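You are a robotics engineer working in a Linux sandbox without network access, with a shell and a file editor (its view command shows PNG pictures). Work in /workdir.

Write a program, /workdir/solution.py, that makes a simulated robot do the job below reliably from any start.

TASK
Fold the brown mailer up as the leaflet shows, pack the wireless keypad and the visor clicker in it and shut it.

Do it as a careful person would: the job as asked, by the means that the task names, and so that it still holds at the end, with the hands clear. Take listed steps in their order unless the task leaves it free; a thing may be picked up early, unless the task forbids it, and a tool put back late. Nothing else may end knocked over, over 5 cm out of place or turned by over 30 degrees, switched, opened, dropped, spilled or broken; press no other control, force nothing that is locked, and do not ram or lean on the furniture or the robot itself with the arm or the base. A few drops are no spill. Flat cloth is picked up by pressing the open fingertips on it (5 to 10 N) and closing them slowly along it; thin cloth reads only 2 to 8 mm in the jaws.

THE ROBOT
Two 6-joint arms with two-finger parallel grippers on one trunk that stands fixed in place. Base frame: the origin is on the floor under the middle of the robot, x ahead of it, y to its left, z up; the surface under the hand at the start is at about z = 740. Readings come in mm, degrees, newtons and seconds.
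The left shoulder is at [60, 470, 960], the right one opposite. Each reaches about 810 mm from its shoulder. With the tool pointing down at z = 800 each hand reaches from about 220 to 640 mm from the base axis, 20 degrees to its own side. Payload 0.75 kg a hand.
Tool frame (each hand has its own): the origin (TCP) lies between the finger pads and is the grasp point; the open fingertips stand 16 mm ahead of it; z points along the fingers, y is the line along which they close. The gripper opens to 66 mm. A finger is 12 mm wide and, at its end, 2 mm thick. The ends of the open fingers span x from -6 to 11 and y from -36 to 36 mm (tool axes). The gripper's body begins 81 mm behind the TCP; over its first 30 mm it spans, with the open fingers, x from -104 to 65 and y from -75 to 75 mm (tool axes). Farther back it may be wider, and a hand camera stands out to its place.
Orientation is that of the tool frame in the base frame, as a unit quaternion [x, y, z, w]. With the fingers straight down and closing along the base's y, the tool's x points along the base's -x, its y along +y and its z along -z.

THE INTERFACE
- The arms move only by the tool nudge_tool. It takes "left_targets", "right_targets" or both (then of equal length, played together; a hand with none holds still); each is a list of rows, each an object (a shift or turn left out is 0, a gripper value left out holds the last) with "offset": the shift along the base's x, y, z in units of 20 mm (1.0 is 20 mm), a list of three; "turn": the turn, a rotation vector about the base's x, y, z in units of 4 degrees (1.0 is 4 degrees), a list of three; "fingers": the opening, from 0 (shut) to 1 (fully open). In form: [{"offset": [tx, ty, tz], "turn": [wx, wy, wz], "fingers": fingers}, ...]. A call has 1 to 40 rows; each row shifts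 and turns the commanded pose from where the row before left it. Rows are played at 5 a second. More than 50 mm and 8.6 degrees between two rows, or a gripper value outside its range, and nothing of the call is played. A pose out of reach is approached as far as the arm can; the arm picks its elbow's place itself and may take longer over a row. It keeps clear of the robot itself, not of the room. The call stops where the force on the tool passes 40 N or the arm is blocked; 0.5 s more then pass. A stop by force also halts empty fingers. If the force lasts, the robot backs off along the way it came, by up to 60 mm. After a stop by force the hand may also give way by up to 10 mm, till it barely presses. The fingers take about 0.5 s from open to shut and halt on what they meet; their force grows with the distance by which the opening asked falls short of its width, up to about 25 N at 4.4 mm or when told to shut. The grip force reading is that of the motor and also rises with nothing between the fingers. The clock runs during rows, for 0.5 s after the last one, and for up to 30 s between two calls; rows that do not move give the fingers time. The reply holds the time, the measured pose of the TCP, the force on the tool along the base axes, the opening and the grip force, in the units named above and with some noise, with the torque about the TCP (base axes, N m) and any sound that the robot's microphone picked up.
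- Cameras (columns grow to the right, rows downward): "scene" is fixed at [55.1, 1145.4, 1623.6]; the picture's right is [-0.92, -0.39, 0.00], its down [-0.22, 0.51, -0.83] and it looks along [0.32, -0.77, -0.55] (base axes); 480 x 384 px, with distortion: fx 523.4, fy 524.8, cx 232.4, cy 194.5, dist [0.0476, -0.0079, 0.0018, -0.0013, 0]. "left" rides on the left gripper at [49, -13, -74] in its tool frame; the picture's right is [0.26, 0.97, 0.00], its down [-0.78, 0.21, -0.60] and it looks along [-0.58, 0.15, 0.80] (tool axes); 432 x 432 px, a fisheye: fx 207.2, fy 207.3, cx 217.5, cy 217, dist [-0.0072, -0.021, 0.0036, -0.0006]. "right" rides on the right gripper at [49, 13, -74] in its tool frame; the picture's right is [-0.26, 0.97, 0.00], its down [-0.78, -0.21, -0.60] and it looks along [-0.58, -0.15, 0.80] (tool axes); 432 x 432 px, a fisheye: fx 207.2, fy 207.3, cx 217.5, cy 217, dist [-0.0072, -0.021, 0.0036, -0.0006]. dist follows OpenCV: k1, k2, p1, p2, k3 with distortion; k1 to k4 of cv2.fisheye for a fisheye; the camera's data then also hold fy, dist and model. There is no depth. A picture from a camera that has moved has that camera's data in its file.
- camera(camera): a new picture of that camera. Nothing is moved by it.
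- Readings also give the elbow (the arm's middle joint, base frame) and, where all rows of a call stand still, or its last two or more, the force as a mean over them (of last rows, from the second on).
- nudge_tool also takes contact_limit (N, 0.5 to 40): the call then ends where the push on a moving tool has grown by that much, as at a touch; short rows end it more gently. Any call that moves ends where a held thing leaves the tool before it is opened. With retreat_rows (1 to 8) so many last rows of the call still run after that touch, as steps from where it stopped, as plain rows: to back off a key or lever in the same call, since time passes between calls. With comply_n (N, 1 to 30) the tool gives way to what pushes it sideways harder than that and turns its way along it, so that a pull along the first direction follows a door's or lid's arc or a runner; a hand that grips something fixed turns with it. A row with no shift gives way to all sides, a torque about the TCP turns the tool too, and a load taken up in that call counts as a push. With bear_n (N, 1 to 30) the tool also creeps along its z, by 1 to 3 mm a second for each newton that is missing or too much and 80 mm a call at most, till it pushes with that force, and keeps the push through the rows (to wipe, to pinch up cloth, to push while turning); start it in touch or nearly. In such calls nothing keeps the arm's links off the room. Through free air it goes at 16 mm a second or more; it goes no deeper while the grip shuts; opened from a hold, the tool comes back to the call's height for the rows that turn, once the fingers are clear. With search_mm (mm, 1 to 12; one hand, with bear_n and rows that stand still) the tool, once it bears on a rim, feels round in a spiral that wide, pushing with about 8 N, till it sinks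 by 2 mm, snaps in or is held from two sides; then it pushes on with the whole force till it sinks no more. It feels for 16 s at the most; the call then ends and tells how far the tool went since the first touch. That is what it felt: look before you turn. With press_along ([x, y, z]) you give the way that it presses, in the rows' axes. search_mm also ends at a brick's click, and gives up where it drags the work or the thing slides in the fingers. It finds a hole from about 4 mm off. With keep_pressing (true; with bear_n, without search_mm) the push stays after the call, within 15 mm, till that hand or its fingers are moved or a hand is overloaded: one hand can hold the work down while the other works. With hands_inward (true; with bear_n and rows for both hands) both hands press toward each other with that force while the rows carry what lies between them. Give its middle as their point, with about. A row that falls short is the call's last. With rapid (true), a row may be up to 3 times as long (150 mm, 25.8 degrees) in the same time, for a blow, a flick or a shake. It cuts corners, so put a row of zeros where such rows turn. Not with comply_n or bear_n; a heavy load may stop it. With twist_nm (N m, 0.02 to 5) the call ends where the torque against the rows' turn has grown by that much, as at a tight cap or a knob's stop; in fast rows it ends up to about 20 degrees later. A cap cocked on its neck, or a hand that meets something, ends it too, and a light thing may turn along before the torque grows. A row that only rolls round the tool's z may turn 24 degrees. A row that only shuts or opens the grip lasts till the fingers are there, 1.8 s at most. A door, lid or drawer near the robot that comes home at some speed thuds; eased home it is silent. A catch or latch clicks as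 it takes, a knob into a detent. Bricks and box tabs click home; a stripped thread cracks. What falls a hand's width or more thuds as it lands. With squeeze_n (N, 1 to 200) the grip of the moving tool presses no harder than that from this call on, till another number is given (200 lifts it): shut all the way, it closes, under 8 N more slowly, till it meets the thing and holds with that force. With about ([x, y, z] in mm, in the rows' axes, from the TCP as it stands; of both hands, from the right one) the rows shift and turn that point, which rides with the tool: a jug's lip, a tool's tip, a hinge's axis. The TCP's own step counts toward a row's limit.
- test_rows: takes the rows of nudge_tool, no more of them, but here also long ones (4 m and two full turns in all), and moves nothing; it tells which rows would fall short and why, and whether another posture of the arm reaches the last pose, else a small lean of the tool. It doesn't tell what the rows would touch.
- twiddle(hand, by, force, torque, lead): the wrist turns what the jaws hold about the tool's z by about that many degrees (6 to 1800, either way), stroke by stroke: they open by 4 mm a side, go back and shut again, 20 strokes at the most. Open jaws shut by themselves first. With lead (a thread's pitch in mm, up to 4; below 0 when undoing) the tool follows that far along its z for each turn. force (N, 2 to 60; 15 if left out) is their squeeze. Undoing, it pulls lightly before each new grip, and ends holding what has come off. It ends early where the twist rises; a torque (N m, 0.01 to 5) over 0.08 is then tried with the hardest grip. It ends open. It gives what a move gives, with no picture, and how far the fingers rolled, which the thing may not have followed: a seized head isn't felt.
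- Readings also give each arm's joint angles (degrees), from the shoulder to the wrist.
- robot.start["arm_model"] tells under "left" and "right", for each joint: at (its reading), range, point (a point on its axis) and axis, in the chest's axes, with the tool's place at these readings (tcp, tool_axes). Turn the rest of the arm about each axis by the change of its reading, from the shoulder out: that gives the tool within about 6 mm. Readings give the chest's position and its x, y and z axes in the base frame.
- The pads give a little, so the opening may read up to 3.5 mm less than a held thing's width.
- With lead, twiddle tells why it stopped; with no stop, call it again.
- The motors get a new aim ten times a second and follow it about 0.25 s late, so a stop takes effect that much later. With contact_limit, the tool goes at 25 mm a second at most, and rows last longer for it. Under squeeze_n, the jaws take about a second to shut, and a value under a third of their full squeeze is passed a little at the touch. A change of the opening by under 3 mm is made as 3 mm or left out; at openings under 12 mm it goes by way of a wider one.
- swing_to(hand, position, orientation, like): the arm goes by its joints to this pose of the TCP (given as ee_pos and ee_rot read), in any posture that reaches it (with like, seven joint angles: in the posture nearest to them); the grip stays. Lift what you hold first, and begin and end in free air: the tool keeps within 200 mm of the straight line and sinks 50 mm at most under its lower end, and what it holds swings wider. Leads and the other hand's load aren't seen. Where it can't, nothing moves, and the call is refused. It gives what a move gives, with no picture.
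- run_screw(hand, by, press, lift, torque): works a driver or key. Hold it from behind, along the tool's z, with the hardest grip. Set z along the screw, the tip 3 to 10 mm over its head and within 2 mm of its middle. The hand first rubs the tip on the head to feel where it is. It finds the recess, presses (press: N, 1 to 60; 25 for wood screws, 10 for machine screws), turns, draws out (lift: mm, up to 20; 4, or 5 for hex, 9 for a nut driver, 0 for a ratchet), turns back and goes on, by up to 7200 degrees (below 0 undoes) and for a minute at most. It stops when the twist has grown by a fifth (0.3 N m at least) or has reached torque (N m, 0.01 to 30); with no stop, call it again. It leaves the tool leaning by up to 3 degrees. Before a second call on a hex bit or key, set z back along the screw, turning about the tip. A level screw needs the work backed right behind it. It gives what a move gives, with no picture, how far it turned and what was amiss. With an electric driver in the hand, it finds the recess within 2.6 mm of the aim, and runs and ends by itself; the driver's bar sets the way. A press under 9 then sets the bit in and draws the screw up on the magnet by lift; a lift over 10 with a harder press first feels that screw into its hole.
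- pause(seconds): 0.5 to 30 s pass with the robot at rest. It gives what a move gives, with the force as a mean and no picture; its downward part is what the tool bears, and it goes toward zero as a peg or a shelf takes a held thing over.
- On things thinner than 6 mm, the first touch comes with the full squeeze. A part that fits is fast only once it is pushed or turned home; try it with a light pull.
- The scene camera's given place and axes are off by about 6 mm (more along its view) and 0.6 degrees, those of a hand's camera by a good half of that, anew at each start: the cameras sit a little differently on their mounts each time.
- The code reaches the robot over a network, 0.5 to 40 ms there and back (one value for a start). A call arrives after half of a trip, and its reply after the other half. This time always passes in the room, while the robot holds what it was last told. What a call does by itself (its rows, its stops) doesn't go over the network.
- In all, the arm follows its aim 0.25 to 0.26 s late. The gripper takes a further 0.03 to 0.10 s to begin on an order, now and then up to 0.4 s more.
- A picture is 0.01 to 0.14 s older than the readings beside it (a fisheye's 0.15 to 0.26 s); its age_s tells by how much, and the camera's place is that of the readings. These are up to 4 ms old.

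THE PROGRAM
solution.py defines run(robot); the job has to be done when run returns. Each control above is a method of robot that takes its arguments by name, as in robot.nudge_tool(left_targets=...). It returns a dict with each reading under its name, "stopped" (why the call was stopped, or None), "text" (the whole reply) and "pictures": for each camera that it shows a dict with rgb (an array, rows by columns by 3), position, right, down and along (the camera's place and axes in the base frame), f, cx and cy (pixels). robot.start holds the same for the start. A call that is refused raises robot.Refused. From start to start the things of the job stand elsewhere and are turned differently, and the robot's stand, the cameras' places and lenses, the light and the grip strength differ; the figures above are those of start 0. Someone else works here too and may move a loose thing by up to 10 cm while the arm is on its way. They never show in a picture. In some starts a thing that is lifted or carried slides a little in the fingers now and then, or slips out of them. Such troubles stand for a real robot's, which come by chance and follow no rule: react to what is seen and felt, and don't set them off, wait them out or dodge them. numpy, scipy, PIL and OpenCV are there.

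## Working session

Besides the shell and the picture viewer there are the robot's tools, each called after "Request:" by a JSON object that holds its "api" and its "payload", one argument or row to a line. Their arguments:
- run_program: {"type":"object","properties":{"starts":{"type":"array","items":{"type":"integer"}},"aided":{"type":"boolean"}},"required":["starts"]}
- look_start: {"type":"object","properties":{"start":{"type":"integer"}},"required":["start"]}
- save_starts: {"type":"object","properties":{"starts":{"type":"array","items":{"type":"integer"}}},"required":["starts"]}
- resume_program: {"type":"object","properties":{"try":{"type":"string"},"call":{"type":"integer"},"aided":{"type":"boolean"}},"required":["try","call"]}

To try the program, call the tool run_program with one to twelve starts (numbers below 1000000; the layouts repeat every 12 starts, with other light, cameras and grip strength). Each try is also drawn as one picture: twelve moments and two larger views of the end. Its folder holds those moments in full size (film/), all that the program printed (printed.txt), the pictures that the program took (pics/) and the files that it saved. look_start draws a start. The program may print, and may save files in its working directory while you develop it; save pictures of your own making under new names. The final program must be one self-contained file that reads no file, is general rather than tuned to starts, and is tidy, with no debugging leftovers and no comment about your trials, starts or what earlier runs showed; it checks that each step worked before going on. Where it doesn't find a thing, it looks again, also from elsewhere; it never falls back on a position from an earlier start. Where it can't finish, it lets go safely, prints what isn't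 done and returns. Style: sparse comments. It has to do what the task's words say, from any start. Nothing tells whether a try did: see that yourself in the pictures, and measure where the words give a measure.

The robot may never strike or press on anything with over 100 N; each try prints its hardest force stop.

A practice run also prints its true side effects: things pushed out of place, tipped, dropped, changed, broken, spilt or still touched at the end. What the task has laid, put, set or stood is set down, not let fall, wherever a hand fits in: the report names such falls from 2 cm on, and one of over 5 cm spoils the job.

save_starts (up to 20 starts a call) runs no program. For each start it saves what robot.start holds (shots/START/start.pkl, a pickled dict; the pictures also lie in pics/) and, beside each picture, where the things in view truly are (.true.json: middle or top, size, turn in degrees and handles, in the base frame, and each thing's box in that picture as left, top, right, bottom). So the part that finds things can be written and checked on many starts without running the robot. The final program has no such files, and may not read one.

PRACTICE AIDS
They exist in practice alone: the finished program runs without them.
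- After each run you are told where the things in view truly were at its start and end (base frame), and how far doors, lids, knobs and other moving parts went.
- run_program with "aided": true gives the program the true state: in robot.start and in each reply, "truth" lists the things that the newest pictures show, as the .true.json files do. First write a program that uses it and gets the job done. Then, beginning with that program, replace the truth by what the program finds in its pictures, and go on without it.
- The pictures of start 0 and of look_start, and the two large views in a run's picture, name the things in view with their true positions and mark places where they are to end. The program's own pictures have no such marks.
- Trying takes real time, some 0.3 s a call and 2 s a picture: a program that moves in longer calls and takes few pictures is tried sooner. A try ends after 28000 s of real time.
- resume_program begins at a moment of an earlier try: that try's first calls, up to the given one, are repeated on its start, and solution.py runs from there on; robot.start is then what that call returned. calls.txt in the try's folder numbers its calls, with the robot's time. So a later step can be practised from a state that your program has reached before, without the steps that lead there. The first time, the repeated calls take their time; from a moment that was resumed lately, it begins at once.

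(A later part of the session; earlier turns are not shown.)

```bash
cd /workdir && ls && wc -l src/*.py && cat src/m_pack.py
```

```text
dev
pics
runs
shots
solution.py
src
start0
tools_truth.py
v
   195 src/a_geom.py
    85 src/b_model.py
   138 src/c_fit.py
   269 src/d_arms.py
    45 src/e_calib.py
    96 src/f_shape.py
   124 src/g_world.py
   275 src/h_touch.py
   155 src/i_find.py
   144 src/j_look.py
   272 src/k_move.py
   307 src/l_fold.py
    99 src/m_pack.py
   167 src/m_shut.py
    88 src/z_run.py
  2459 total


# ----------------------------------------------------------------- packing
# The upright lid leaves room for the hand only if it leans to the front and sets an item down toward the back.
# The items end side by side, clear of where the wings and the tuck come down.

# An item's middle, its slant, the height of its lower edge, and how far to the right of its middle it is held.
PACKING = {"clicker": (-30, 10, 18.5, 6, 0), "keypad": (6, 30, 26, 3, 17)}


def packing_pose(name, hand):
    (x, y, slant, lift, _), half = PACKING[name], ITEMS[name][0][0] / 2
    return pose((x, y - half, CARD + lift), rot(0, slant)) @ pose((0, half, 0), rot(2, 90 * SIDE[hand]))


def nudge_pose(x, y, z):
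    """The shut fingers inside the box, turned so that the hand clears both the lid and the front wall."""
    return tip_at(np.array([x, y, z]), lean(np.interp(y, (-20, 50), (6, 35)), 90, 180))


class Packer(Builder):
    """Putting the items into the box."""

    def bring_near(self):
        """Slides the box to where both hands reach round its lid."""
        corners = np.c_[PANELS["floor"][3], np.zeros(4)]
        hand = surface(hand_parts(shifted(wing_pose({"back": 90, "right wing": 0}, (-20, -10, 0)), (30, 12, 0)), 0)) * (-1, 1, 1)

        def cost(xy):
            M = on_table(*xy, -90)
            short = 8 - self.on_top(at(M, corners)).min(), 20 - LEAFLET.gap(self.obstacles["leaflet"][1], at(M, hand))
            return norm((xy[0] - 340, 0.7 * (xy[1] + 5))) + 3 * np.maximum(short, 0).sum()

        self.spot, self.bending = on_table(*min(product(range(340, 400, 5), range(-40, 30, 5)), key=cost), -90), ()
        for _ in range(3):
            if self.astray(self.spot, 10, 3):
                self.move_to(self.spot)

    def put_in(self, name):
        """Carries an item into the box and lets go of it there. Returns the hand."""
        H, hand = self.hands, nearer_hand(self.whereabouts(name))
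        along, out = -SIDE[hand] * PACKING[name][4], rot(0, PACKING[name][2]) @ UP
        self.park(OTHER[hand])
        shape = self.pick(name, hand, stances((0, 180), (0, 12, -12), (0, 8, -8), (along,), (8.0,)))
        T = packing_pose(name, hand) @ grip_pose(name, 0, shape[1], 0, along, 8.0)
        if self.carry(hand, name, self.M @ shifted(T, 85 * out)):
            H.settle(hand, 2.0, 3)
            self.see(parked=False)
            H.move(hand, self.M @ shifted(T, 22 * out), 8)
            H.settle(hand, 1.0, 3)
            H.move(hand, self.M @ T, 4)
            H.grip(hand, ITEMS[name][0][0] + 4.0)
            H[hand].load = []
            H.move(hand, self.M @ shifted(T, 25 * out), 5)
            H.move(hand, self.M @ shifted(T, 85 * out))
        return hand

    def see_inside(self, name, hand):
        """Looks for an item in the box, from more than one place if need be. Returns whether it is there."""
        H = self.hands
        self.contents.pop(name, None)
        H.grip(hand, 66.0)
        for aside in (None, (0, 0, 15), (25, -10, 25), (-25, -10, 25)):
            if aside:
                self.travel(hand, H.joint_path(hand, [self.M @ shifted(nudge_pose(PACKING[name][0], 0, 95), aside)])[0])
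            self.see(parked=False)
            place = find_item(name, [H.look(hand)], self.M[:2, 3], 90, CARD)
            place = None if place is None else inv(self.M) @ shifted(on_table(*place), CARD * UP)
            if place is not None and abs(place[0, 3]) < HALF_X and abs(place[1, 3]) < HALF_Y:
                self.contents[name] = place
                return True
        return False

    def shove(self, hand, x, first, last, back):
        """Sweeps the shut fingers along the floor, toward the front or the back."""
        self.park(OTHER[hand])
        self.employ(hand)
        x *= SIDE[hand]
        self.reach(hand, nudge_pose(x, first, 28), back)
        self.go(hand, [nudge_pose(x, y, 11) for y in np.linspace(first, last, 6)], 4)
        self.go(hand, [nudge_pose(x, last + 7 * np.sign(first - last), 20), nudge_pose(x, -4, 95)])

    def pack(self, name):
        hand = "left" if name == "clicker" else "right"
        self.begin(hand)
        if name in self.obstacles or not self.see_inside(name, hand):
            if not self.see_inside(name, self.put_in(name)):
                raise Trouble(f"the {name} is not in the box")
        for _ in range(2):
            x, y = self.contents[name][:2, 3]
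            print('  packed', name, x, y)  # DEV
            if name == "clicker" and y > -18:
                self.shove(hand, x, min(y + 37, 48), 2.5, rot(0, 32) @ (0, 0, 60))
            elif name == "keypad" and 5 < y < 25:
                self.shove(hand, max(x, 23), y - 37, 2, 60 * UP)
            else:
                break
            if not self.see_inside(name, hand):
                raise Trouble(f"the {name} is not to be seen in the box")
```

```bash
cd /workdir && cat src/m_shut.py src/z_run.py
```

```text
# ------------------------------------------- the wings, the tuck and the lid

def twist_pose(lid, tuck, slant, r=27.0, depth=25.0):
    """The right hand, coming from the side, with the tuck between its fingers."""
    F = unfold(np.eye(4), {"back": 90, "lid": lid, "tuck": tuck})["tuck"]
    return F @ tip_at(np.array([72 - depth, 227 + r, CARD / 2]), aim((-cos(slant), -sin(slant), 0), (0, 0, -1)))


# The lid's and the tuck's angle, the tool's slant to the front and to the side, and the gap from its rear finger to the lid.
CLOSE = np.array([(0, 65, 0, 34, 30), (8, 85, 0, 32, 16), (20, 100, 2, 28, 10), (38, 113, 9, 23, 6), (58, 116, 21, 18, 3),
                  (71, 108, 29, 16, 0)], float)
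SHUT_X = -20.0


def tip_corner(R):
    return np.array([8.0 if R[2, 0] < 0 else -3.0, 0, 16])


def corner_pose(lid, tuck, slant, pitch, gap, more=0.0, roll=0.0, r=31.0):
    """The pose and opening astride the tuck's crease, with one fingertip on the tuck and the other toward the lid."""
    F, across = unfold(np.eye(4), {"back": 90, "lid": lid, "tuck": tuck}), rot(0, slant)[:, 1]
    tip, face, R = at(F["tuck"], (SHUT_X, 227 + r, 0)), F["lid"][:3, 2], rot(0, slant) @ lean(pitch + more, 180, roll)
    opening = min((F["lid"][:3, 3] - tip) @ face / (across @ face) + gap, 66)
    return tip_at(tip + across * opening / 2, R, tip_corner(R)), opening


def lid_pose(lid, slant, opening, r, more=0.0, roll=0.0):
    """The hand with its rear fingertip on the lid."""
    R = rot(0, slant) @ lean(CLOSE[-1, 3] + more, 180, roll)
    tip = at(unfold(np.eye(4), {"back": 90, "lid": lid})["lid"], (SHUT_X, 117.5 + r, 0))
    return tip_at(tip - rot(0, slant)[:, 1] * opening / 2, R, tip_corner(R))


class Shutter(Packer):
    """Steps six and seven of the leaflet."""

    def hold_box(self, hand, *creases):
        """Frees a hand to work on the lid while the other holds the floor beside the items."""
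        self.begin(hand, "lid", *creases)
        if not self.hands[self.holder].holding:
            self.park(*HANDS)
            place = {"right": (35, -19, 30, 14, 193), "left": (-32, -16, 4, 90, 180)}[hand]
            self.hold(*place, 16, [(SIDE[hand] * x, y) for x, y in ((0, 0), (6, -3), (-5, 6), (13, -8))], [{"tuck": 116}] * ("tuck" in creases))
            self.see("lid", *creases)

    def tuck(self):
        H, hand, top = self.hands, "right", 116
        if self.angle("tuck") > 52:
            return
        self.hold_box(hand, "tuck")
        lid, first = self.angle("lid"), self.angle("tuck")
        slant, = self.choose(hand, stances((25, 18, 32, 10)), lambda s: [(twist_pose(0, a, s), {"tuck": a}) for a in (first, 60, top)], 3.0, ["tuck"])
        T = twist_pose(lid, first, slant)
        self.reach(hand, T @ pose((0, 0, -42)), (15, 0, 0), 40.0)
        self.go(hand, [T])
        print('  tuck grip', H.grip(hand, 0.0))  # DEV
        self.go(hand, [twist_pose(lid * (1 - t), first + t * (top - first), slant) for t in np.linspace(0.1, 1, 14)])
        self.snap('twisted')  # DEV
        self.wait(CREEP)
        self.go(hand, [twist_pose(0, a, slant) for a in np.linspace(top, 68, 7)])
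        H.grip(hand, 30.0)
        self.go(hand, [twist_pose(0, 68, slant) @ pose((0, 0, -55))])
        self.angles.update(lid=0.0, tuck=64.0)
        self.see("lid", "tuck")
        if self.angle("tuck") <= 52:
            raise Trouble("the tuck does not stay bent")

    def wing(self, hand):
        name, top = "right wing", 151
        if hand + " wing" in self.done:
            return
        self.hold_box(hand, name)
        self.strokes[hand + " wing"] += 1
        now, first = self.mirrored(self.angles), self.angle(name)

        def push(angle, *change):
            return wing_pose({**now, name: angle}, change)

        def face(angle):
            return unfold(np.eye(4), {**now, name: angle})[name][:3, 2]

        def plan(*change):
            return [(shifted(push(first, *change), back - 9 * face(first)), {})] + [(push(a, *change), {name: a}) for a in (first, 50, 100, top)]

        back = np.array([30, 0, 0]) - 3 * face(first)
        change = self.choose(hand, stances((0, -10, -20, 8), (0, -10, 10), (0, -30, 30)), plan, 0.0, [name])
        self.reach(hand, shifted(push(first, *change), -9 * face(first)), back)
        angles = np.linspace(first, top, 20)
        self.go(hand, [push(a, *change) for a in angles], 8, [face(a) * min(a / 15, 4) for a in angles])
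        self.snap('wing')  # DEV
        self.wait(CREEP)
        self.go(hand, [push(a, *change) for a in np.linspace(top, 62, 9)] + [shifted(push(62, *change), (30, 0, 0))])
        self.angles[self.named(name)] = 90.0
        self.see(name, "lid", closely=True)
        if not self.stays(name, 84, 70):
            raise Trouble(f"the {hand} wing does not stay bent")
        self.done.add(hand + " wing")

    def back_up(self):
        """Sets the holding hand's fingers behind the back wall, so that the box cannot slide away."""
        def plan(x, *stance):
            return [(behind({"back": 90}, "back", (x, HALF_Y + 42), lean(*stance)), {})]

        options = stances((-35, -45), (63, 55, 72), (-30, -24, -18), (-45, 45, 0))
        T = plan(*self.choose(self.holder, options, plan, 0.0, ["back"]))[0][0]
        self.reach(self.holder, shifted(T, (0, 7, 0)), (-15, 12, 12))
        self.go(self.holder, [shifted(T, (0, 1, 0))])

    def check_wings(self, lid, tuck):
        """A wing that lands on its wall stops the lid, and the box gives way instead; both are then bent anew."""
        M = self.M
        self.angles.update(lid=lid, tuck=tuck)
        self.see("lid", "tuck", parked=False)
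        if self.angle("lid") < 30 and self.astray(M, 10, 4):
            self.done -= {"left wing", "right wing"}
            raise Trouble("a wing catches on its wall")
        self.M = M

    def close(self):
        """Guides the tuck in behind the front wall with one finger, then presses the lid home with the other."""
        H, hand = self.hands, self.worker
        table = CLOSE.copy()
        table[0, 1] = self.angle("tuck")
        table[:, 0] = np.maximum(table[:, 0], self.angle("lid"))
        table[1:, 2:4] = [[np.interp(lid, CLOSE[:, 0], column) for column in CLOSE.T[2:4]] for lid in table[1:, 0]]
        rows = [row_at(table, u) for u in np.linspace(0, 5, 21)]

        def plan(*stance):
            return [(corner_pose(*row, *stance)[0], {"lid": row[0], "tuck": row[1]}) for row in rows[::4]]

        stance = self.choose(hand, stances((0, 7, -7), (0, 180)), plan, 44.0, ["lid", "tuck"], 0.0)
        poses, openings = zip(*[corner_pose(*row, *stance) for row in rows])
        self.reach(hand, shifted(poses[0], 8 * UP), 20 * UP, openings[0])
        self.trace(hand, poses[:15], openings[:15])
        self.check_wings(*rows[14][:2])
        self.trace(hand, poses[15:], openings[15:])
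        self.snap('shut')  # DEV
        lid, _, slant = rows[-1][:3]
        tip = at(poses[-1], tip_corner(poses[-1][:3, :3])) + rot(0, slant)[:, 1] * openings[-1] / 2
        r = norm(tip[1:] - (HALF_Y, WALL + CARD / 2))
        rows = np.linspace((lid, slant, openings[-1]), (lid + 5, 0, 66), 6)[1:]
        self.trace(hand, [lid_pose(*row, r, *stance) for row in rows], list(rows[:, 2]))
        self.snap('handed')  # DEV
        self.trace(hand, [lid_pose(a, 0, 66, r, *stance) for a in np.linspace(lid + 8, 94, 4)], most=12)
        self.snap('pressed')  # DEV
        if at(self.planned(H[hand].T), TIP)[2] > WALL + 8:
            raise Trouble("the lid does not go down")
        self.wait(12)
        self.go(hand, [shifted(self.planned(H[hand].target), 70 * UP)])
        self.angles.update(lid=90.0, tuck=90.0)

    def shut(self):
        for hand in HANDS if self.angle("lid") < 14 else ():
            self.wing(hand)
        self.park(*HANDS)
        self.begin("left" if self.spot[1, 3] > -25 else "right", "lid", "tuck")
        self.see("lid", "tuck")
        self.back_up()
        self.close()
        self.go(self.holder, [shifted(self.planned(self.hands[self.holder].target), (-15, 20, 25))])
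        self.park(*HANDS)
        self.wait(10)
        self.see("lid", "tuck", closely=True, unsure=True)
        if self.angle("lid") < 78:
            raise Trouble("the lid does not stay shut")


# ----------------------------------------------------------- the whole job

class Job(Shutter):
    """The steps in their order, each tried again if it fails."""

    def steps(self):
        return [("find the things", self.survey),
                ("bring the mailer within reach", self.make_room),
                ("raise the back wall", self.back_wall),
                ("raise the front wall", self.front_wall),
                ("turn the left ears in", self.ears, "left"),
                ("turn the right ears in", self.ears, "right"),
                ("roll the right side wall in", self.side_wall, "right"),
                ("roll the left side wall in", self.side_wall, "left"),
                ("bring the box near", self.bring_near),
                ("pack the clicker", self.pack, "clicker"),
                ("pack the keypad", self.pack, "keypad"),
                ("fold the left wing", self.wing, "left"),
                ("fold the tuck", self.tuck),
                ("fold the right wing", self.wing, "right"),
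                ("shut the lid", self.shut)]

    def back_off(self, hand):
        """Lets go of the card and draws a hand back the roomiest way."""
        H, arm = self.hands, self.hands[hand]
        H.press(hand, 0)
        pinching = not arm.load and arm.opening < arm.width - 1
        H.grip(hand, min(arm.width + 25, 66) if pinching else arm.opening, squeeze_n=200)
        room, card, T, length = self.room(hand), card_points(self.frames()), arm.target, 70 if pinching else 50

        def gap(way):
            path = [arm.solve(shifted(T, share * length * way)) for share in (0.25, 0.5, 0.75, 1)]
            return -np.inf if any(q is None for q in path) else sum(min(room(p), gap_to(p, card)) for p in (arm_parts(arm, q) for q in path))

        mixes = ((0, 1, 0), (1, 1, 0), (1, 0, 0), (1, 1, 1), (0.3, 0, 1))[:2 if pinching else None]
        way = max((unit(a * UP - b * T[:3, 2] + c * SIDE[hand] * self.M[:3, 0]) for a, b, c in mixes), key=gap)
        if gap(way) > -np.inf:
            H.move(hand, shifted(T, length * way), 8)

    def recover(self):
        """Frees the hands, whatever they were doing, and looks at the mailer anew."""
        H = self.hands
        if self.table is None:
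            return
        for hand in sorted(HANDS, key=lambda h: h != self.worker):
            if H[hand].target[2, 3] < TABLE + 200 or gap_to(arm_parts(H[hand], H[hand].goal), card_points(self.frames())) < 15:
                self.back_off(hand)
        creases = [self.named(name) for name in self.bending]
        if self.spot is not None:
            try:
                self.see(*creases, unsure=True, parked=False)
            except Trouble as trouble:
                print("Looking again:", trouble)
        for hand in HANDS:
            if H[hand].load:
                self.put_down(hand)
        self.park(*HANDS)
        if self.spot is not None:
            self.see(*creases, closely=True, unsure=True)

    def attempt(self, what, step, *args):
        """Returns whether a step could be done."""
        for tries in range(6):
            try:
                if tries:
                    self.recover()
                step(*args)
                return True
            except (Trouble, self.hands.robot.Refused) as trouble:
                print(f"Trying to {what}: {trouble}")
                self.failed(trouble)  # DEV
        return False

    def work(self):
        steps = self.steps()
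        while steps and self.attempt(*steps[0]):
            del steps[0]
        if steps:
            self.attempt("let go", self.recover)
            print("Not done:", "; ".join(what for what, *_ in steps))
        else:
            print("The keypad and the clicker are packed and the mailer is shut.")


def run(robot):
    Job(Hands(robot)).work()
```

```bash
cd /workdir && cat src/h_touch.py src/g_world.py
```

```text
# ------------------------------------------------------ touching the card
# Strokes are planned in the mailer's frame as if the right hand worked and the left one held.

def finger_tip(R, opening, way):
    """The pad's end of the finger that stands farthest along a way."""
    return TIP + (0, opening / 2 * np.sign(R[:, 1] @ way), 0)


def arc_point(crease, way, angle, r):
    return np.asarray(crease, float) + r * (cos(angle) * np.asarray(way, float) + sin(angle) * UP)


def row_at(table, u):
    return [np.interp(u, np.arange(len(table)), column) for column in table.T]


class Folder(World):
    """Reaching for the card, holding it and pushing it."""

    worker, holder = "right", "left"

    def employ(self, hand):
        self.worker, self.holder = hand, OTHER[hand]

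    @property
    def frame(self):
        return self.M @ np.diag([SIDE[self.worker], 1, 1, 1])

    def placed(self, T):
        return self.frame @ T @ np.diag([1, SIDE[self.worker], 1, 1])

    def planned(self, T):
        return inv(self.frame) @ T @ np.diag([1, SIDE[self.worker], 1, 1])

    def named(self, name):
        side, _, rest = name.partition(" ")
        return OTHER[side] + " " + rest if rest and self.worker == "left" else name

    def mirrored(self, angles):
        return {self.named(name): angle for name, angle in angles.items()}

    def angle(self, name):
        return self.angles.get(self.named(name), 0.0)

    def rate(self, hand, steps, opening=0.0, touch=(), room=None):
        """The least clearance along steps of (pose, crease angles); the fingers may meet the touched panels."""
        arm, room, worst, last = self.hands[hand], room or self.room(hand), FAR, None
        touch = [self.named(name) for name in touch]
        path = [arm.solve(self.placed(T), 3) for T, _ in steps]
        for q, (_, angles) in zip(path, steps):
            if q is None or last is not None and np.abs(q - last).max() > 170:
                return -np.inf
            parts, frames, last = arm_parts(arm, q, opening), self.frames(**self.mirrored(angles)), q
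            worst = min(worst, room(parts), gap_to(parts[:2], card_points(frames, touch)) + 3,
                        gap_to(parts[2:7], card_points(frames)) - 3, q[4], 1.5 * (163 - q[2]), 3 * (q[2] - 17))
        return worst

    def choose(self, hand, options, plan, opening=0.0, touch=(), enough=3.0):
        """The first option whose plan leaves enough room, or else the roomiest."""
        room, best, most = self.room(hand), None, -7.0
        for option in options:
            gap = self.rate(hand, plan(*option), opening, touch, room)
            if gap > most:
                best, most = option, gap
            if gap >= enough:
                break
        if best is None:
            raise Trouble(f"the {hand} hand has no room")
        if best != options[0] or most < enough: print('  choose', hand, best, round(most, 1))  # DEV
        return best

    def reach(self, hand, T, back, opening=0.0):
        """Brings a hand exactly to a pose, from a little way back."""
        H = self.hands
        if H[hand].opening != opening:
            if H.grip(hand, opening) > opening + 1.7 and not opening:
                raise Trouble(f"the {hand} hand has caught something")
        self.travel(hand, H.joint_path(hand, [self.placed(shifted(T, back))])[0])
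        H.move(hand, self.placed(T), 8)
        H.settle(hand)

    def go(self, hand, poses, step=8.0, forces=None, openings=None, brace=0.0):
        """Moves through poses, with a force exerted and an opening at each. The other hand may brace against it."""
        H, path, extras = self.hands, [], [np.r_[self.hands[hand].push, self.hands[hand].opening]]
        for i, T in enumerate(poses):
            line = H.line(hand, self.placed(T), step, path[-1] if path else None)
            path += line
            extra = np.r_[self.frame[:3, :3] @ (np.zeros(3) if forces is None else forces[i]),
                          H[hand].opening if openings is None else openings[i]]
            extras += list(np.linspace(extras[-1], extra, len(line) + 1)[1:])
        extras = np.array(extras[1:])
        paths, pushes, mate = {hand: H.joint_path(hand, path)}, {hand: extras[:, :3]}, H[OTHER[hand]]
        if brace:
            paths[mate.hand], pushes[mate.hand] = [mate.goal] * len(path), mate.push * UP - brace * extras[:, :3] * (1, 1, 0)
        H.run(paths, 1, pushes, openings={hand: extras[:, 3]})

    def trace(self, hand, poses, openings=None, most=16.0):
        """Moves through poses one by one, pushing as hard as it takes to keep up with them."""
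        arm = self.hands[hand]
        force = self.frame[:3, :3].T @ arm.push
        for i, T in enumerate(poses):
            for _ in range(3):
                arm.goal, arm.way = arm.q, np.zeros(6)
                self.go(hand, [T], 20, [force], openings and [openings[i]])
                miss = at(arm.target, TIP) - at(arm.T, TIP)
                force = force + 0.6 * self.frame[:3, :3].T @ arm.stiffness() @ miss
                force *= min(1, most / (norm(force) + 1e-9))
                if norm(miss) < 3.5:
                    break
            if norm(miss) > 14:
                raise Trouble(f"the {hand} hand is held back")
            if _ == 2: print('   trace', i, self.frame[:3, :3].T @ miss, force)  # DEV

    def bear(self, hand, T, newtons, back=(0, 0, 30)):
        """Sets the shut fingers on something and presses down."""
        self.reach(hand, shifted(T, 5 * UP), back)
        if not self.hands.touch(hand):
            raise Trouble(f"the {hand} hand does not feel what it is to press")
        self.hands.press(hand, newtons, True)

    def hold(self, x, y, tilt, toward, roll, newtons=19, shifts=((0, 0),), later=()):
        """Holds the mailer down by its floor, clear of where its flaps are now and will be later."""
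        def plan(shift, *stance):
            return [(tip_against(np.array([x + shift[0], y + shift[1], CARD]), -UP, lean(*stance)), angles) for angles in ({}, *later)]

        options = stances(shifts, (tilt, tilt + 5, tilt - 5), (toward, toward - 10, toward + 10), (roll, roll - 15, roll + 15))
        self.bear(self.holder, plan(*self.choose(self.holder, options, plan, 0.0, ["floor"]))[0][0], newtons)

    def let_go(self, hand):
        self.hands.press(hand, 0)
        self.hands.move(hand, shifted(self.hands[hand].target, 25 * UP), 8)

    def park(self, *hands):
        for hand in sorted(hands, key=lambda h: self.hands[h].push.any()):
            if self.hands[hand].push.any():
                self.let_go(hand)
            self.look_from(hand, self.lookout(hand))

    def look_from(self, hand, q):
        arm = self.hands[hand]
        if np.abs(arm.goal - q).max() > 4 or arm.lost:
            self.travel(hand, q, still=1)
        if arm.opening < 66 and not arm.load:
            self.hands.grip(hand, 66.0)

    def fingertip(self, hand, way):
        T = self.planned(self.hands[hand].T)
        return at(T, finger_tip(T[:3, :3], self.hands[hand].opening, way))

    def hook(self, crease, way, length, top, stance, preload, pace):
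        """Lifts a flap off the table by the friction of a pad on its edge, and lets it go again."""
        H, hand, way = self.hands, self.worker, np.asarray(way, float)
        self.reach(hand, hook_pose(crease, way, stance, 0, length + 4, 7), 35 * UP, 66.0)
        down = 6 * UP * H.touch(hand, most=14)
        z = max(self.fingertip(hand, way)[2], -4)
        toward = (self.fingertip(self.holder, way) - self.fingertip(hand, way)) * (1, 1, 0)
        skew = toward / abs(toward @ way) + way  # a push straight at the holding hand does not turn the mailer
        self.go(hand, [hook_pose(crease, way, stance, 0, r, z) for r in (length + 1, length - 2)], 2,
                [-down - 3 * way, -down + 15 * (skew - way)], brace=0.4)
        r = np.clip((self.fingertip(hand, way) - crease) @ way, length - 6, length + 2)
        angles = np.r_[np.degrees(np.array([0, 1.5, 3]) / length), np.linspace(350 / length, top, 8)]
        loads = [np.interp(a, (0, 8, 25, 60), (14, preload, preload, 0.45 * preload)) for a in angles]
        self.go(hand, [hook_pose(crease, way, stance, a, r, z) for a in angles], pace,
                [arc_point(0, way, a, -f) + f * cos(a) * skew + arc_point(0, way, a + 90, a / 18) for a, f in zip(angles, loads)], brace=0.5)
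        p = self.fingertip(hand, way) - crease; print(f'  hook z {z:.1f} in {r - length:.1f} up {np.hypot(p @ way, p[2] - z) - length:.1f}', down[2])  # DEV
        T = hook_pose(crease, way, stance, 30, length + 26, z, 10)
        self.go(hand, [hook_pose(crease, way, stance, top, length + 7, z), T, shifted(T, 45 * UP)], brace=1.0)


FINGERS = surface([(Solid(*FINGER.slices, step=2.0), T) for _, T in hand_parts(np.eye(4), 0)[:2]])


def behind(angles, name, xy, R):
    """The pose in which the shut fingers, their tip at a place of the blank, meet a panel's outer face."""
    F = unfold(np.eye(4), angles)[name]
    T = tip_at(at(F, (*xy, 0)), R)
    P = at(inv(F) @ T, FINGERS)
    return shifted(T, -F[:3, 2] * P[depth_in(PANELS[name][3], P[:, :2]) > 0, 2].max(initial=0))


def behind_edge(angle, length, pitch, depth):
    """The angle and radius of a fingertip whose face, at a pitch, bears on a flap's edge."""
    slant = min(angle + pitch, 90)
    r, lag = length - 3 - depth * sin(slant), depth * cos(slant) + CARD / 2
    return angle - heading((r, lag)), np.hypot(r, lag)


def shove_pose(crease, way, stance, angle, length, pitch=14.0, depth=14.0, opening=66.0):
    """The open hand with its outer finger behind a flap's edge."""
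    return hook_pose(crease, way, stance, *behind_edge(angle, length, pitch, depth), CARD / 2, pitch, opening)


def hook_pose(crease, way, stance, angle, r, z=0.0, pitch=None, opening=66.0):
    """The open hand with its outer fingertip on an arc round a crease. A stance is a lean along the crease and a roll."""
    sideways, roll = stance
    pitch = 9 + 0.35 * min(angle, 32) if pitch is None else pitch
    R = turn(np.cross(UP, way) * pitch) @ turn(np.multiply(way, sideways)) @ lean(0, heading(np.negative(way)), roll)
    return tip_at(arc_point(crease, way, angle, r) + z * UP, R, finger_tip(R, opening, way))


# The back wall's angle: the fork's slope against it, its slant toward the lid and how far its roll trails.
FORK = np.array([(0, 30, 0, 0), (10, 30, 0, 9), (20, 27, 0, 6), (40, 20, 8, 5), (60, 10, 14, 5), (70, 3, 18, 2),
                 (85, -6, 21, 0), (105, -8, 22, 3), (112, -8, 23, 7), (132, -13, 28, 33)], float)


def fork_pose(angle, opening=66.0, x=74.0, r=45.0):
    """The right hand, coming from the side, with one finger under the back wall."""
    slope, slant, trail = [np.interp(angle, FORK[:, 0], column) for column in FORK.T[1:]]
    along, face, across = [arc_point(0, (0, 1, 0), angle + a, 1) for a in (0, 90, 90 - trail)]
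    R = aim(-cos(slope) * (sin(slant) * along + (cos(slant), 0, 0)) - sin(slope) * face, across)
    return tip_at(r * along - CARD / 2 * face + (x, HALF_Y, CARD / 2), R, finger_tip(R, opening, -face))


# An ear's angle, and the tilt, heading and roll of the finger that pushes it.
EARS = {"right back ear": np.array([(0, 52, 175, 40), (145, 46, 158, 40)], float),
        "right front ear": np.array([(-45, 28, 198, 66), (30, 50, 177, 66)], float)}


def ear_pose(angles, name, change):
    stance = [np.interp(angles[name], EARS[name][:, 0], column) for column in EARS[name].T[1:]]
    return behind(angles, name, (123, 76.5 if "back" in name else -76.5), lean(*np.add(stance, change)))


def wing_pose(angles, change):
    return behind(angles, "right wing", (118, 166), lean(*np.add((70, 206 - 0.3 * angles["right wing"], 82), change)))


SIDE_CREASES = ("right outer", "right top", "right inner")

# The side wall's three creases, the tool's tilt, and the room left behind the outer wall.
RAISE = np.array([(0, 2, 10, 30), (15, 6, 25, 30), (45, 6, 25, 33), (70, 6, 25, 36), (90, 6, 25, 40)], float)
CURL = np.array([(50, 2, 18, 48), (90, 4, 22, 45), (91, 14, 32, 42), (90, 45, 35, 38), (75, 70, 35, 34)], float)
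ROLL = np.array([(50, 42, 18, 14, 40), (68, 55, 30, 14, 22), (88, 75, 32, 12, 1), (90, 86, 36, 6, -3),
                 (90, 88, 48, 0, -3), (90, 90, 56, -5, 1)], float)


def side_angles(row):
    return dict(zip(SIDE_CREASES, row))


def edge_height(row):
    return np.dot((60.8, 7, 58.7), sin(np.cumsum(row[:3])))


def inner_face(row):
    return arc_point(0, (1, 0, 0), sum(row[:3]) + 90, 1)


def curl_pose(rise, top, inner, tilt, r=None, slant=0.0, roll=90.0, y=0.0):
    """The shut hand with its leading finger on the inner wall: on its face at a radius, or else behind its edge."""
    F, R = unfold(np.eye(4), side_angles((rise, top, inner)))["right inner"], rot(1, tilt) @ rot(0, slant) @ lean(0, 180, roll)
    out = R[:, 1] * np.sign(R[0, 1])
    if r:
        lead = at(F, (156.3 + r, y, 0))
    else:
        lead = arc_point(at(F, (156.3, y, CARD / 2)), (1, 0, 0), *behind_edge(rise + top + inner, 58.7, tilt - 21, 13))
    lead += out * 2 * (out @ F[:3, 2] < 0)
    lead[2] = max(lead[2], 5)
    return tip_at(lead, R)


def roll_pose(rise, top, inner, tilt, slack, r=48.0, slant=12.0, y=-8.0):
    """The pose and opening with one finger on the inner wall and the other behind the outer one."""
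    T, F = curl_pose(rise, top, inner, tilt, r, slant, -90, y), unfold(np.eye(4), side_angles([rise]))["right outer"]
    out = T[:3, 1] * np.sign(T[0, 1])
    opening = np.clip((F[:3, 3] - at(T, TIP)) @ F[:3, 2] / min(out @ F[:3, 2], -0.01) + slack, 0, 64)
    return shifted(T, out * opening / 2), opening


def ear_press_pose(back, R, r=40.0):
    """The shut fingers lying across the sloping edge of the far back ear."""
    edge = at(unfold(np.eye(4), {"back": back, "left back ear": 88})["left back ear"], (-85 - r, 132 - 0.625 * r, CARD / 2))
    return tip_at(edge + 5.5 * UP, R, TIP - (0, 0, 12))


# ---------------------------------------------------- moving in free air

PLATE_X, PLATE_Z = 188.0, 850.0
PARK = np.array([25, 5, 95, 0, 75, 25.0])
LOOKOUTS = np.array([(235, -40, 225), (85, -88, 245)], float)  # the right hand's, in the mailer's frame


class World:
    """What is known of the table top, and ways through it."""

    def __init__(self, hands):
        self.hands = hands
        self.M, self.angles = None, {}
        self.obstacles = {}
        self.contents = {}  # the packed items' poses in the mailer's frame
        self.spot = None  # where the mailer belongs, once it has been brought there

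    def frames(self, **more):
        return unfold(self.M, {**self.angles, **more})

    def room(self, hand, other=None):
        """A function that gives the clearance of a posture from the furniture and the other arm."""
        arm, mate = self.hands[hand], self.hands[OTHER[hand]]
        fixed = list(self.obstacles.values()) + (arm_parts(mate, mate.goal) if other is None else other)
        fixed += [(BLOCKS[name], self.M @ place) for name, place in self.contents.items()]
        points = surface(fixed)

        def clearance(parts):
            P = surface(parts)
            plate = np.maximum(P[:, 0] - PLATE_X, P[:, 2] - PLATE_Z).min()
            return min(plate, surface(parts[2:])[:, 2].min() - TABLE, gap_to(parts, points), gap_to(fixed, P))

        return clearance

    def lookout(self, hand, k=0):
        """A posture from which a hand's camera sees the whole mailer."""
        arm, room, card = self.hands[hand], self.room(hand), card_points(self.frames())
        for shift in ((0, 0, 0), (0, -30, 10), (35, 0, 10), (30, -40, 30), (-40, -40, 30)) * (self.spot is not None):
            eye, middle = at(self.M, np.array([LOOKOUTS[k] + shift, (70, -33, 0)]) * (SIDE[hand], 1, 1))
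            q = arm.solve(pose(eye, aim(middle - eye, (0, 1, 0))), 4)
            if q is not None and min(room(arm_parts(arm, q, 66)), gap_to(arm_parts(arm, q, 66), card)) > 22:
                return q
        return PARK

    def clearance(self, hand):
        """A function that gives the clearance of a posture from everything."""
        arm, room, card = self.hands[hand], self.room(hand), card_points(self.frames())

        def clearance(q):
            parts = arm_parts(arm, q)
            return min(room(parts), gap_to(parts, card), surface(parts[:2])[:, 2].min() - TABLE)

        return clearance

    def way_out(self, hand, q, margin=14.0):
        """Postures that lead from one in a tight place to one with room, by the roomiest of some straight ways."""
        arm, clearance = self.hands[hand], self.clearance(hand)
        T, best, most = arm.pose_at(q), [q], min(clearance(q), 0) - 3
        for up, back, x, y in product((1, 0), (0, 1), (0, -0.35, 0.35), (0, -0.5, -1.1, 0.4)) if clearance(q) < margin else ():
            way, path, gaps = up * UP - back * T[:3, 2] + self.M[:3, :2] @ (x, y), [q], []
            for far in range(8, 130, 8) if way.any() else ():
                path.append(arm.solve(shifted(T, far * unit(way))))
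                gaps.append(-np.inf if path[-1] is None else clearance(path[-1]))
                worth = min(np.add(gaps, 3.0 * 0.5 ** np.arange(len(gaps)))) - far / 60
                if worth < most or path[-1] is None:
                    break
                if gaps[-1] > margin + 3:
                    best, most = path, worth
                    break
        return best

    def route(self, hand, start, q, margin):
        """Postures that lead to one through free air, or None. Two trees of them grow till they meet."""
        arm, clearance = self.hands[hand], self.clearance(hand)

        def apart(a, b):
            return np.abs((b - a) * (9, 9, 7, 3, 4, 2)).sum()

        def free(a, b):
            n = int(apart(a, b) / 14) + 1
            for t in sorted(np.arange(1, n + 1) / n, key=lambda t: (t * 8) % 1):
                p = a + t * (b - a)
                if clearance(p) < min([margin] + [gap - 2 + 0.15 * apart(p, end) for end, gap in ends]):
                    return False
            return True

        def near(q):
            T = arm.pose_at(q)
            way = rng.uniform(0, 90) * UP - rng.uniform(0, 70) * T[:3, 2] + rng.normal(0, min(tries * 1.5, 45), 3)
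            return arm.solve(shifted(T, way * rng.choice((0.4, 1))))

        rng, ends = np.random.default_rng(0), [(end, clearance(end)) for end in (start, q)]
        if free(start, q):
            return [q]
        forth, back = [[start]], [[q]]
        for tries in range(160):
            mine, theirs = (forth, back) if tries % 2 == 0 else (back, forth)
            branch = mine[rng.integers(len(mine))]
            via = near(branch[-1])
            if via is not None and tries > 12 and rng.random() < 0.4:
                via += rng.random() * (PARK - via) * (1, 1, 1, 1, 1, 0)
            if via is not None and free(branch[-1], via):
                mine.append(branch + [via])
                link = next((other for other in theirs[:1] + theirs[:0:-1][:5] if free(via, other[-1])), None)
                if link:
                    return (mine[-1] + link[::-1] if mine is forth else link + mine[-1][::-1])[1:]
        return None

    def travel(self, hand, q, margin=14.0, still=0):
        H, arm = self.hands, self.hands[hand]
        arm.lag += 0.25 * (LAG - arm.lag)
        out, into = [arm.goal], [q]
        route = self.route(hand, arm.goal, q, margin) or self.route(hand, arm.goal, q, 7.0)
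        if not route:
            out, into = self.way_out(hand, arm.goal), self.way_out(hand, q)[::-1]
            route = self.route(hand, out[-1], into[0], 10.0) or self.route(hand, out[-1], into[0], 1.0)
        if not route:
            raise Trouble(f"the {hand} hand finds no free way")
        legs = [H.arc(hand, b, a) + [b] for a, b in zip(out[-1:] + route, route)]  # a row at rest keeps a corner from being cut
        H.run({hand: out[1:] + sum(legs, []) + into[1:]}, still)
        if arm.lost:
            H.swing(hand, q)
```

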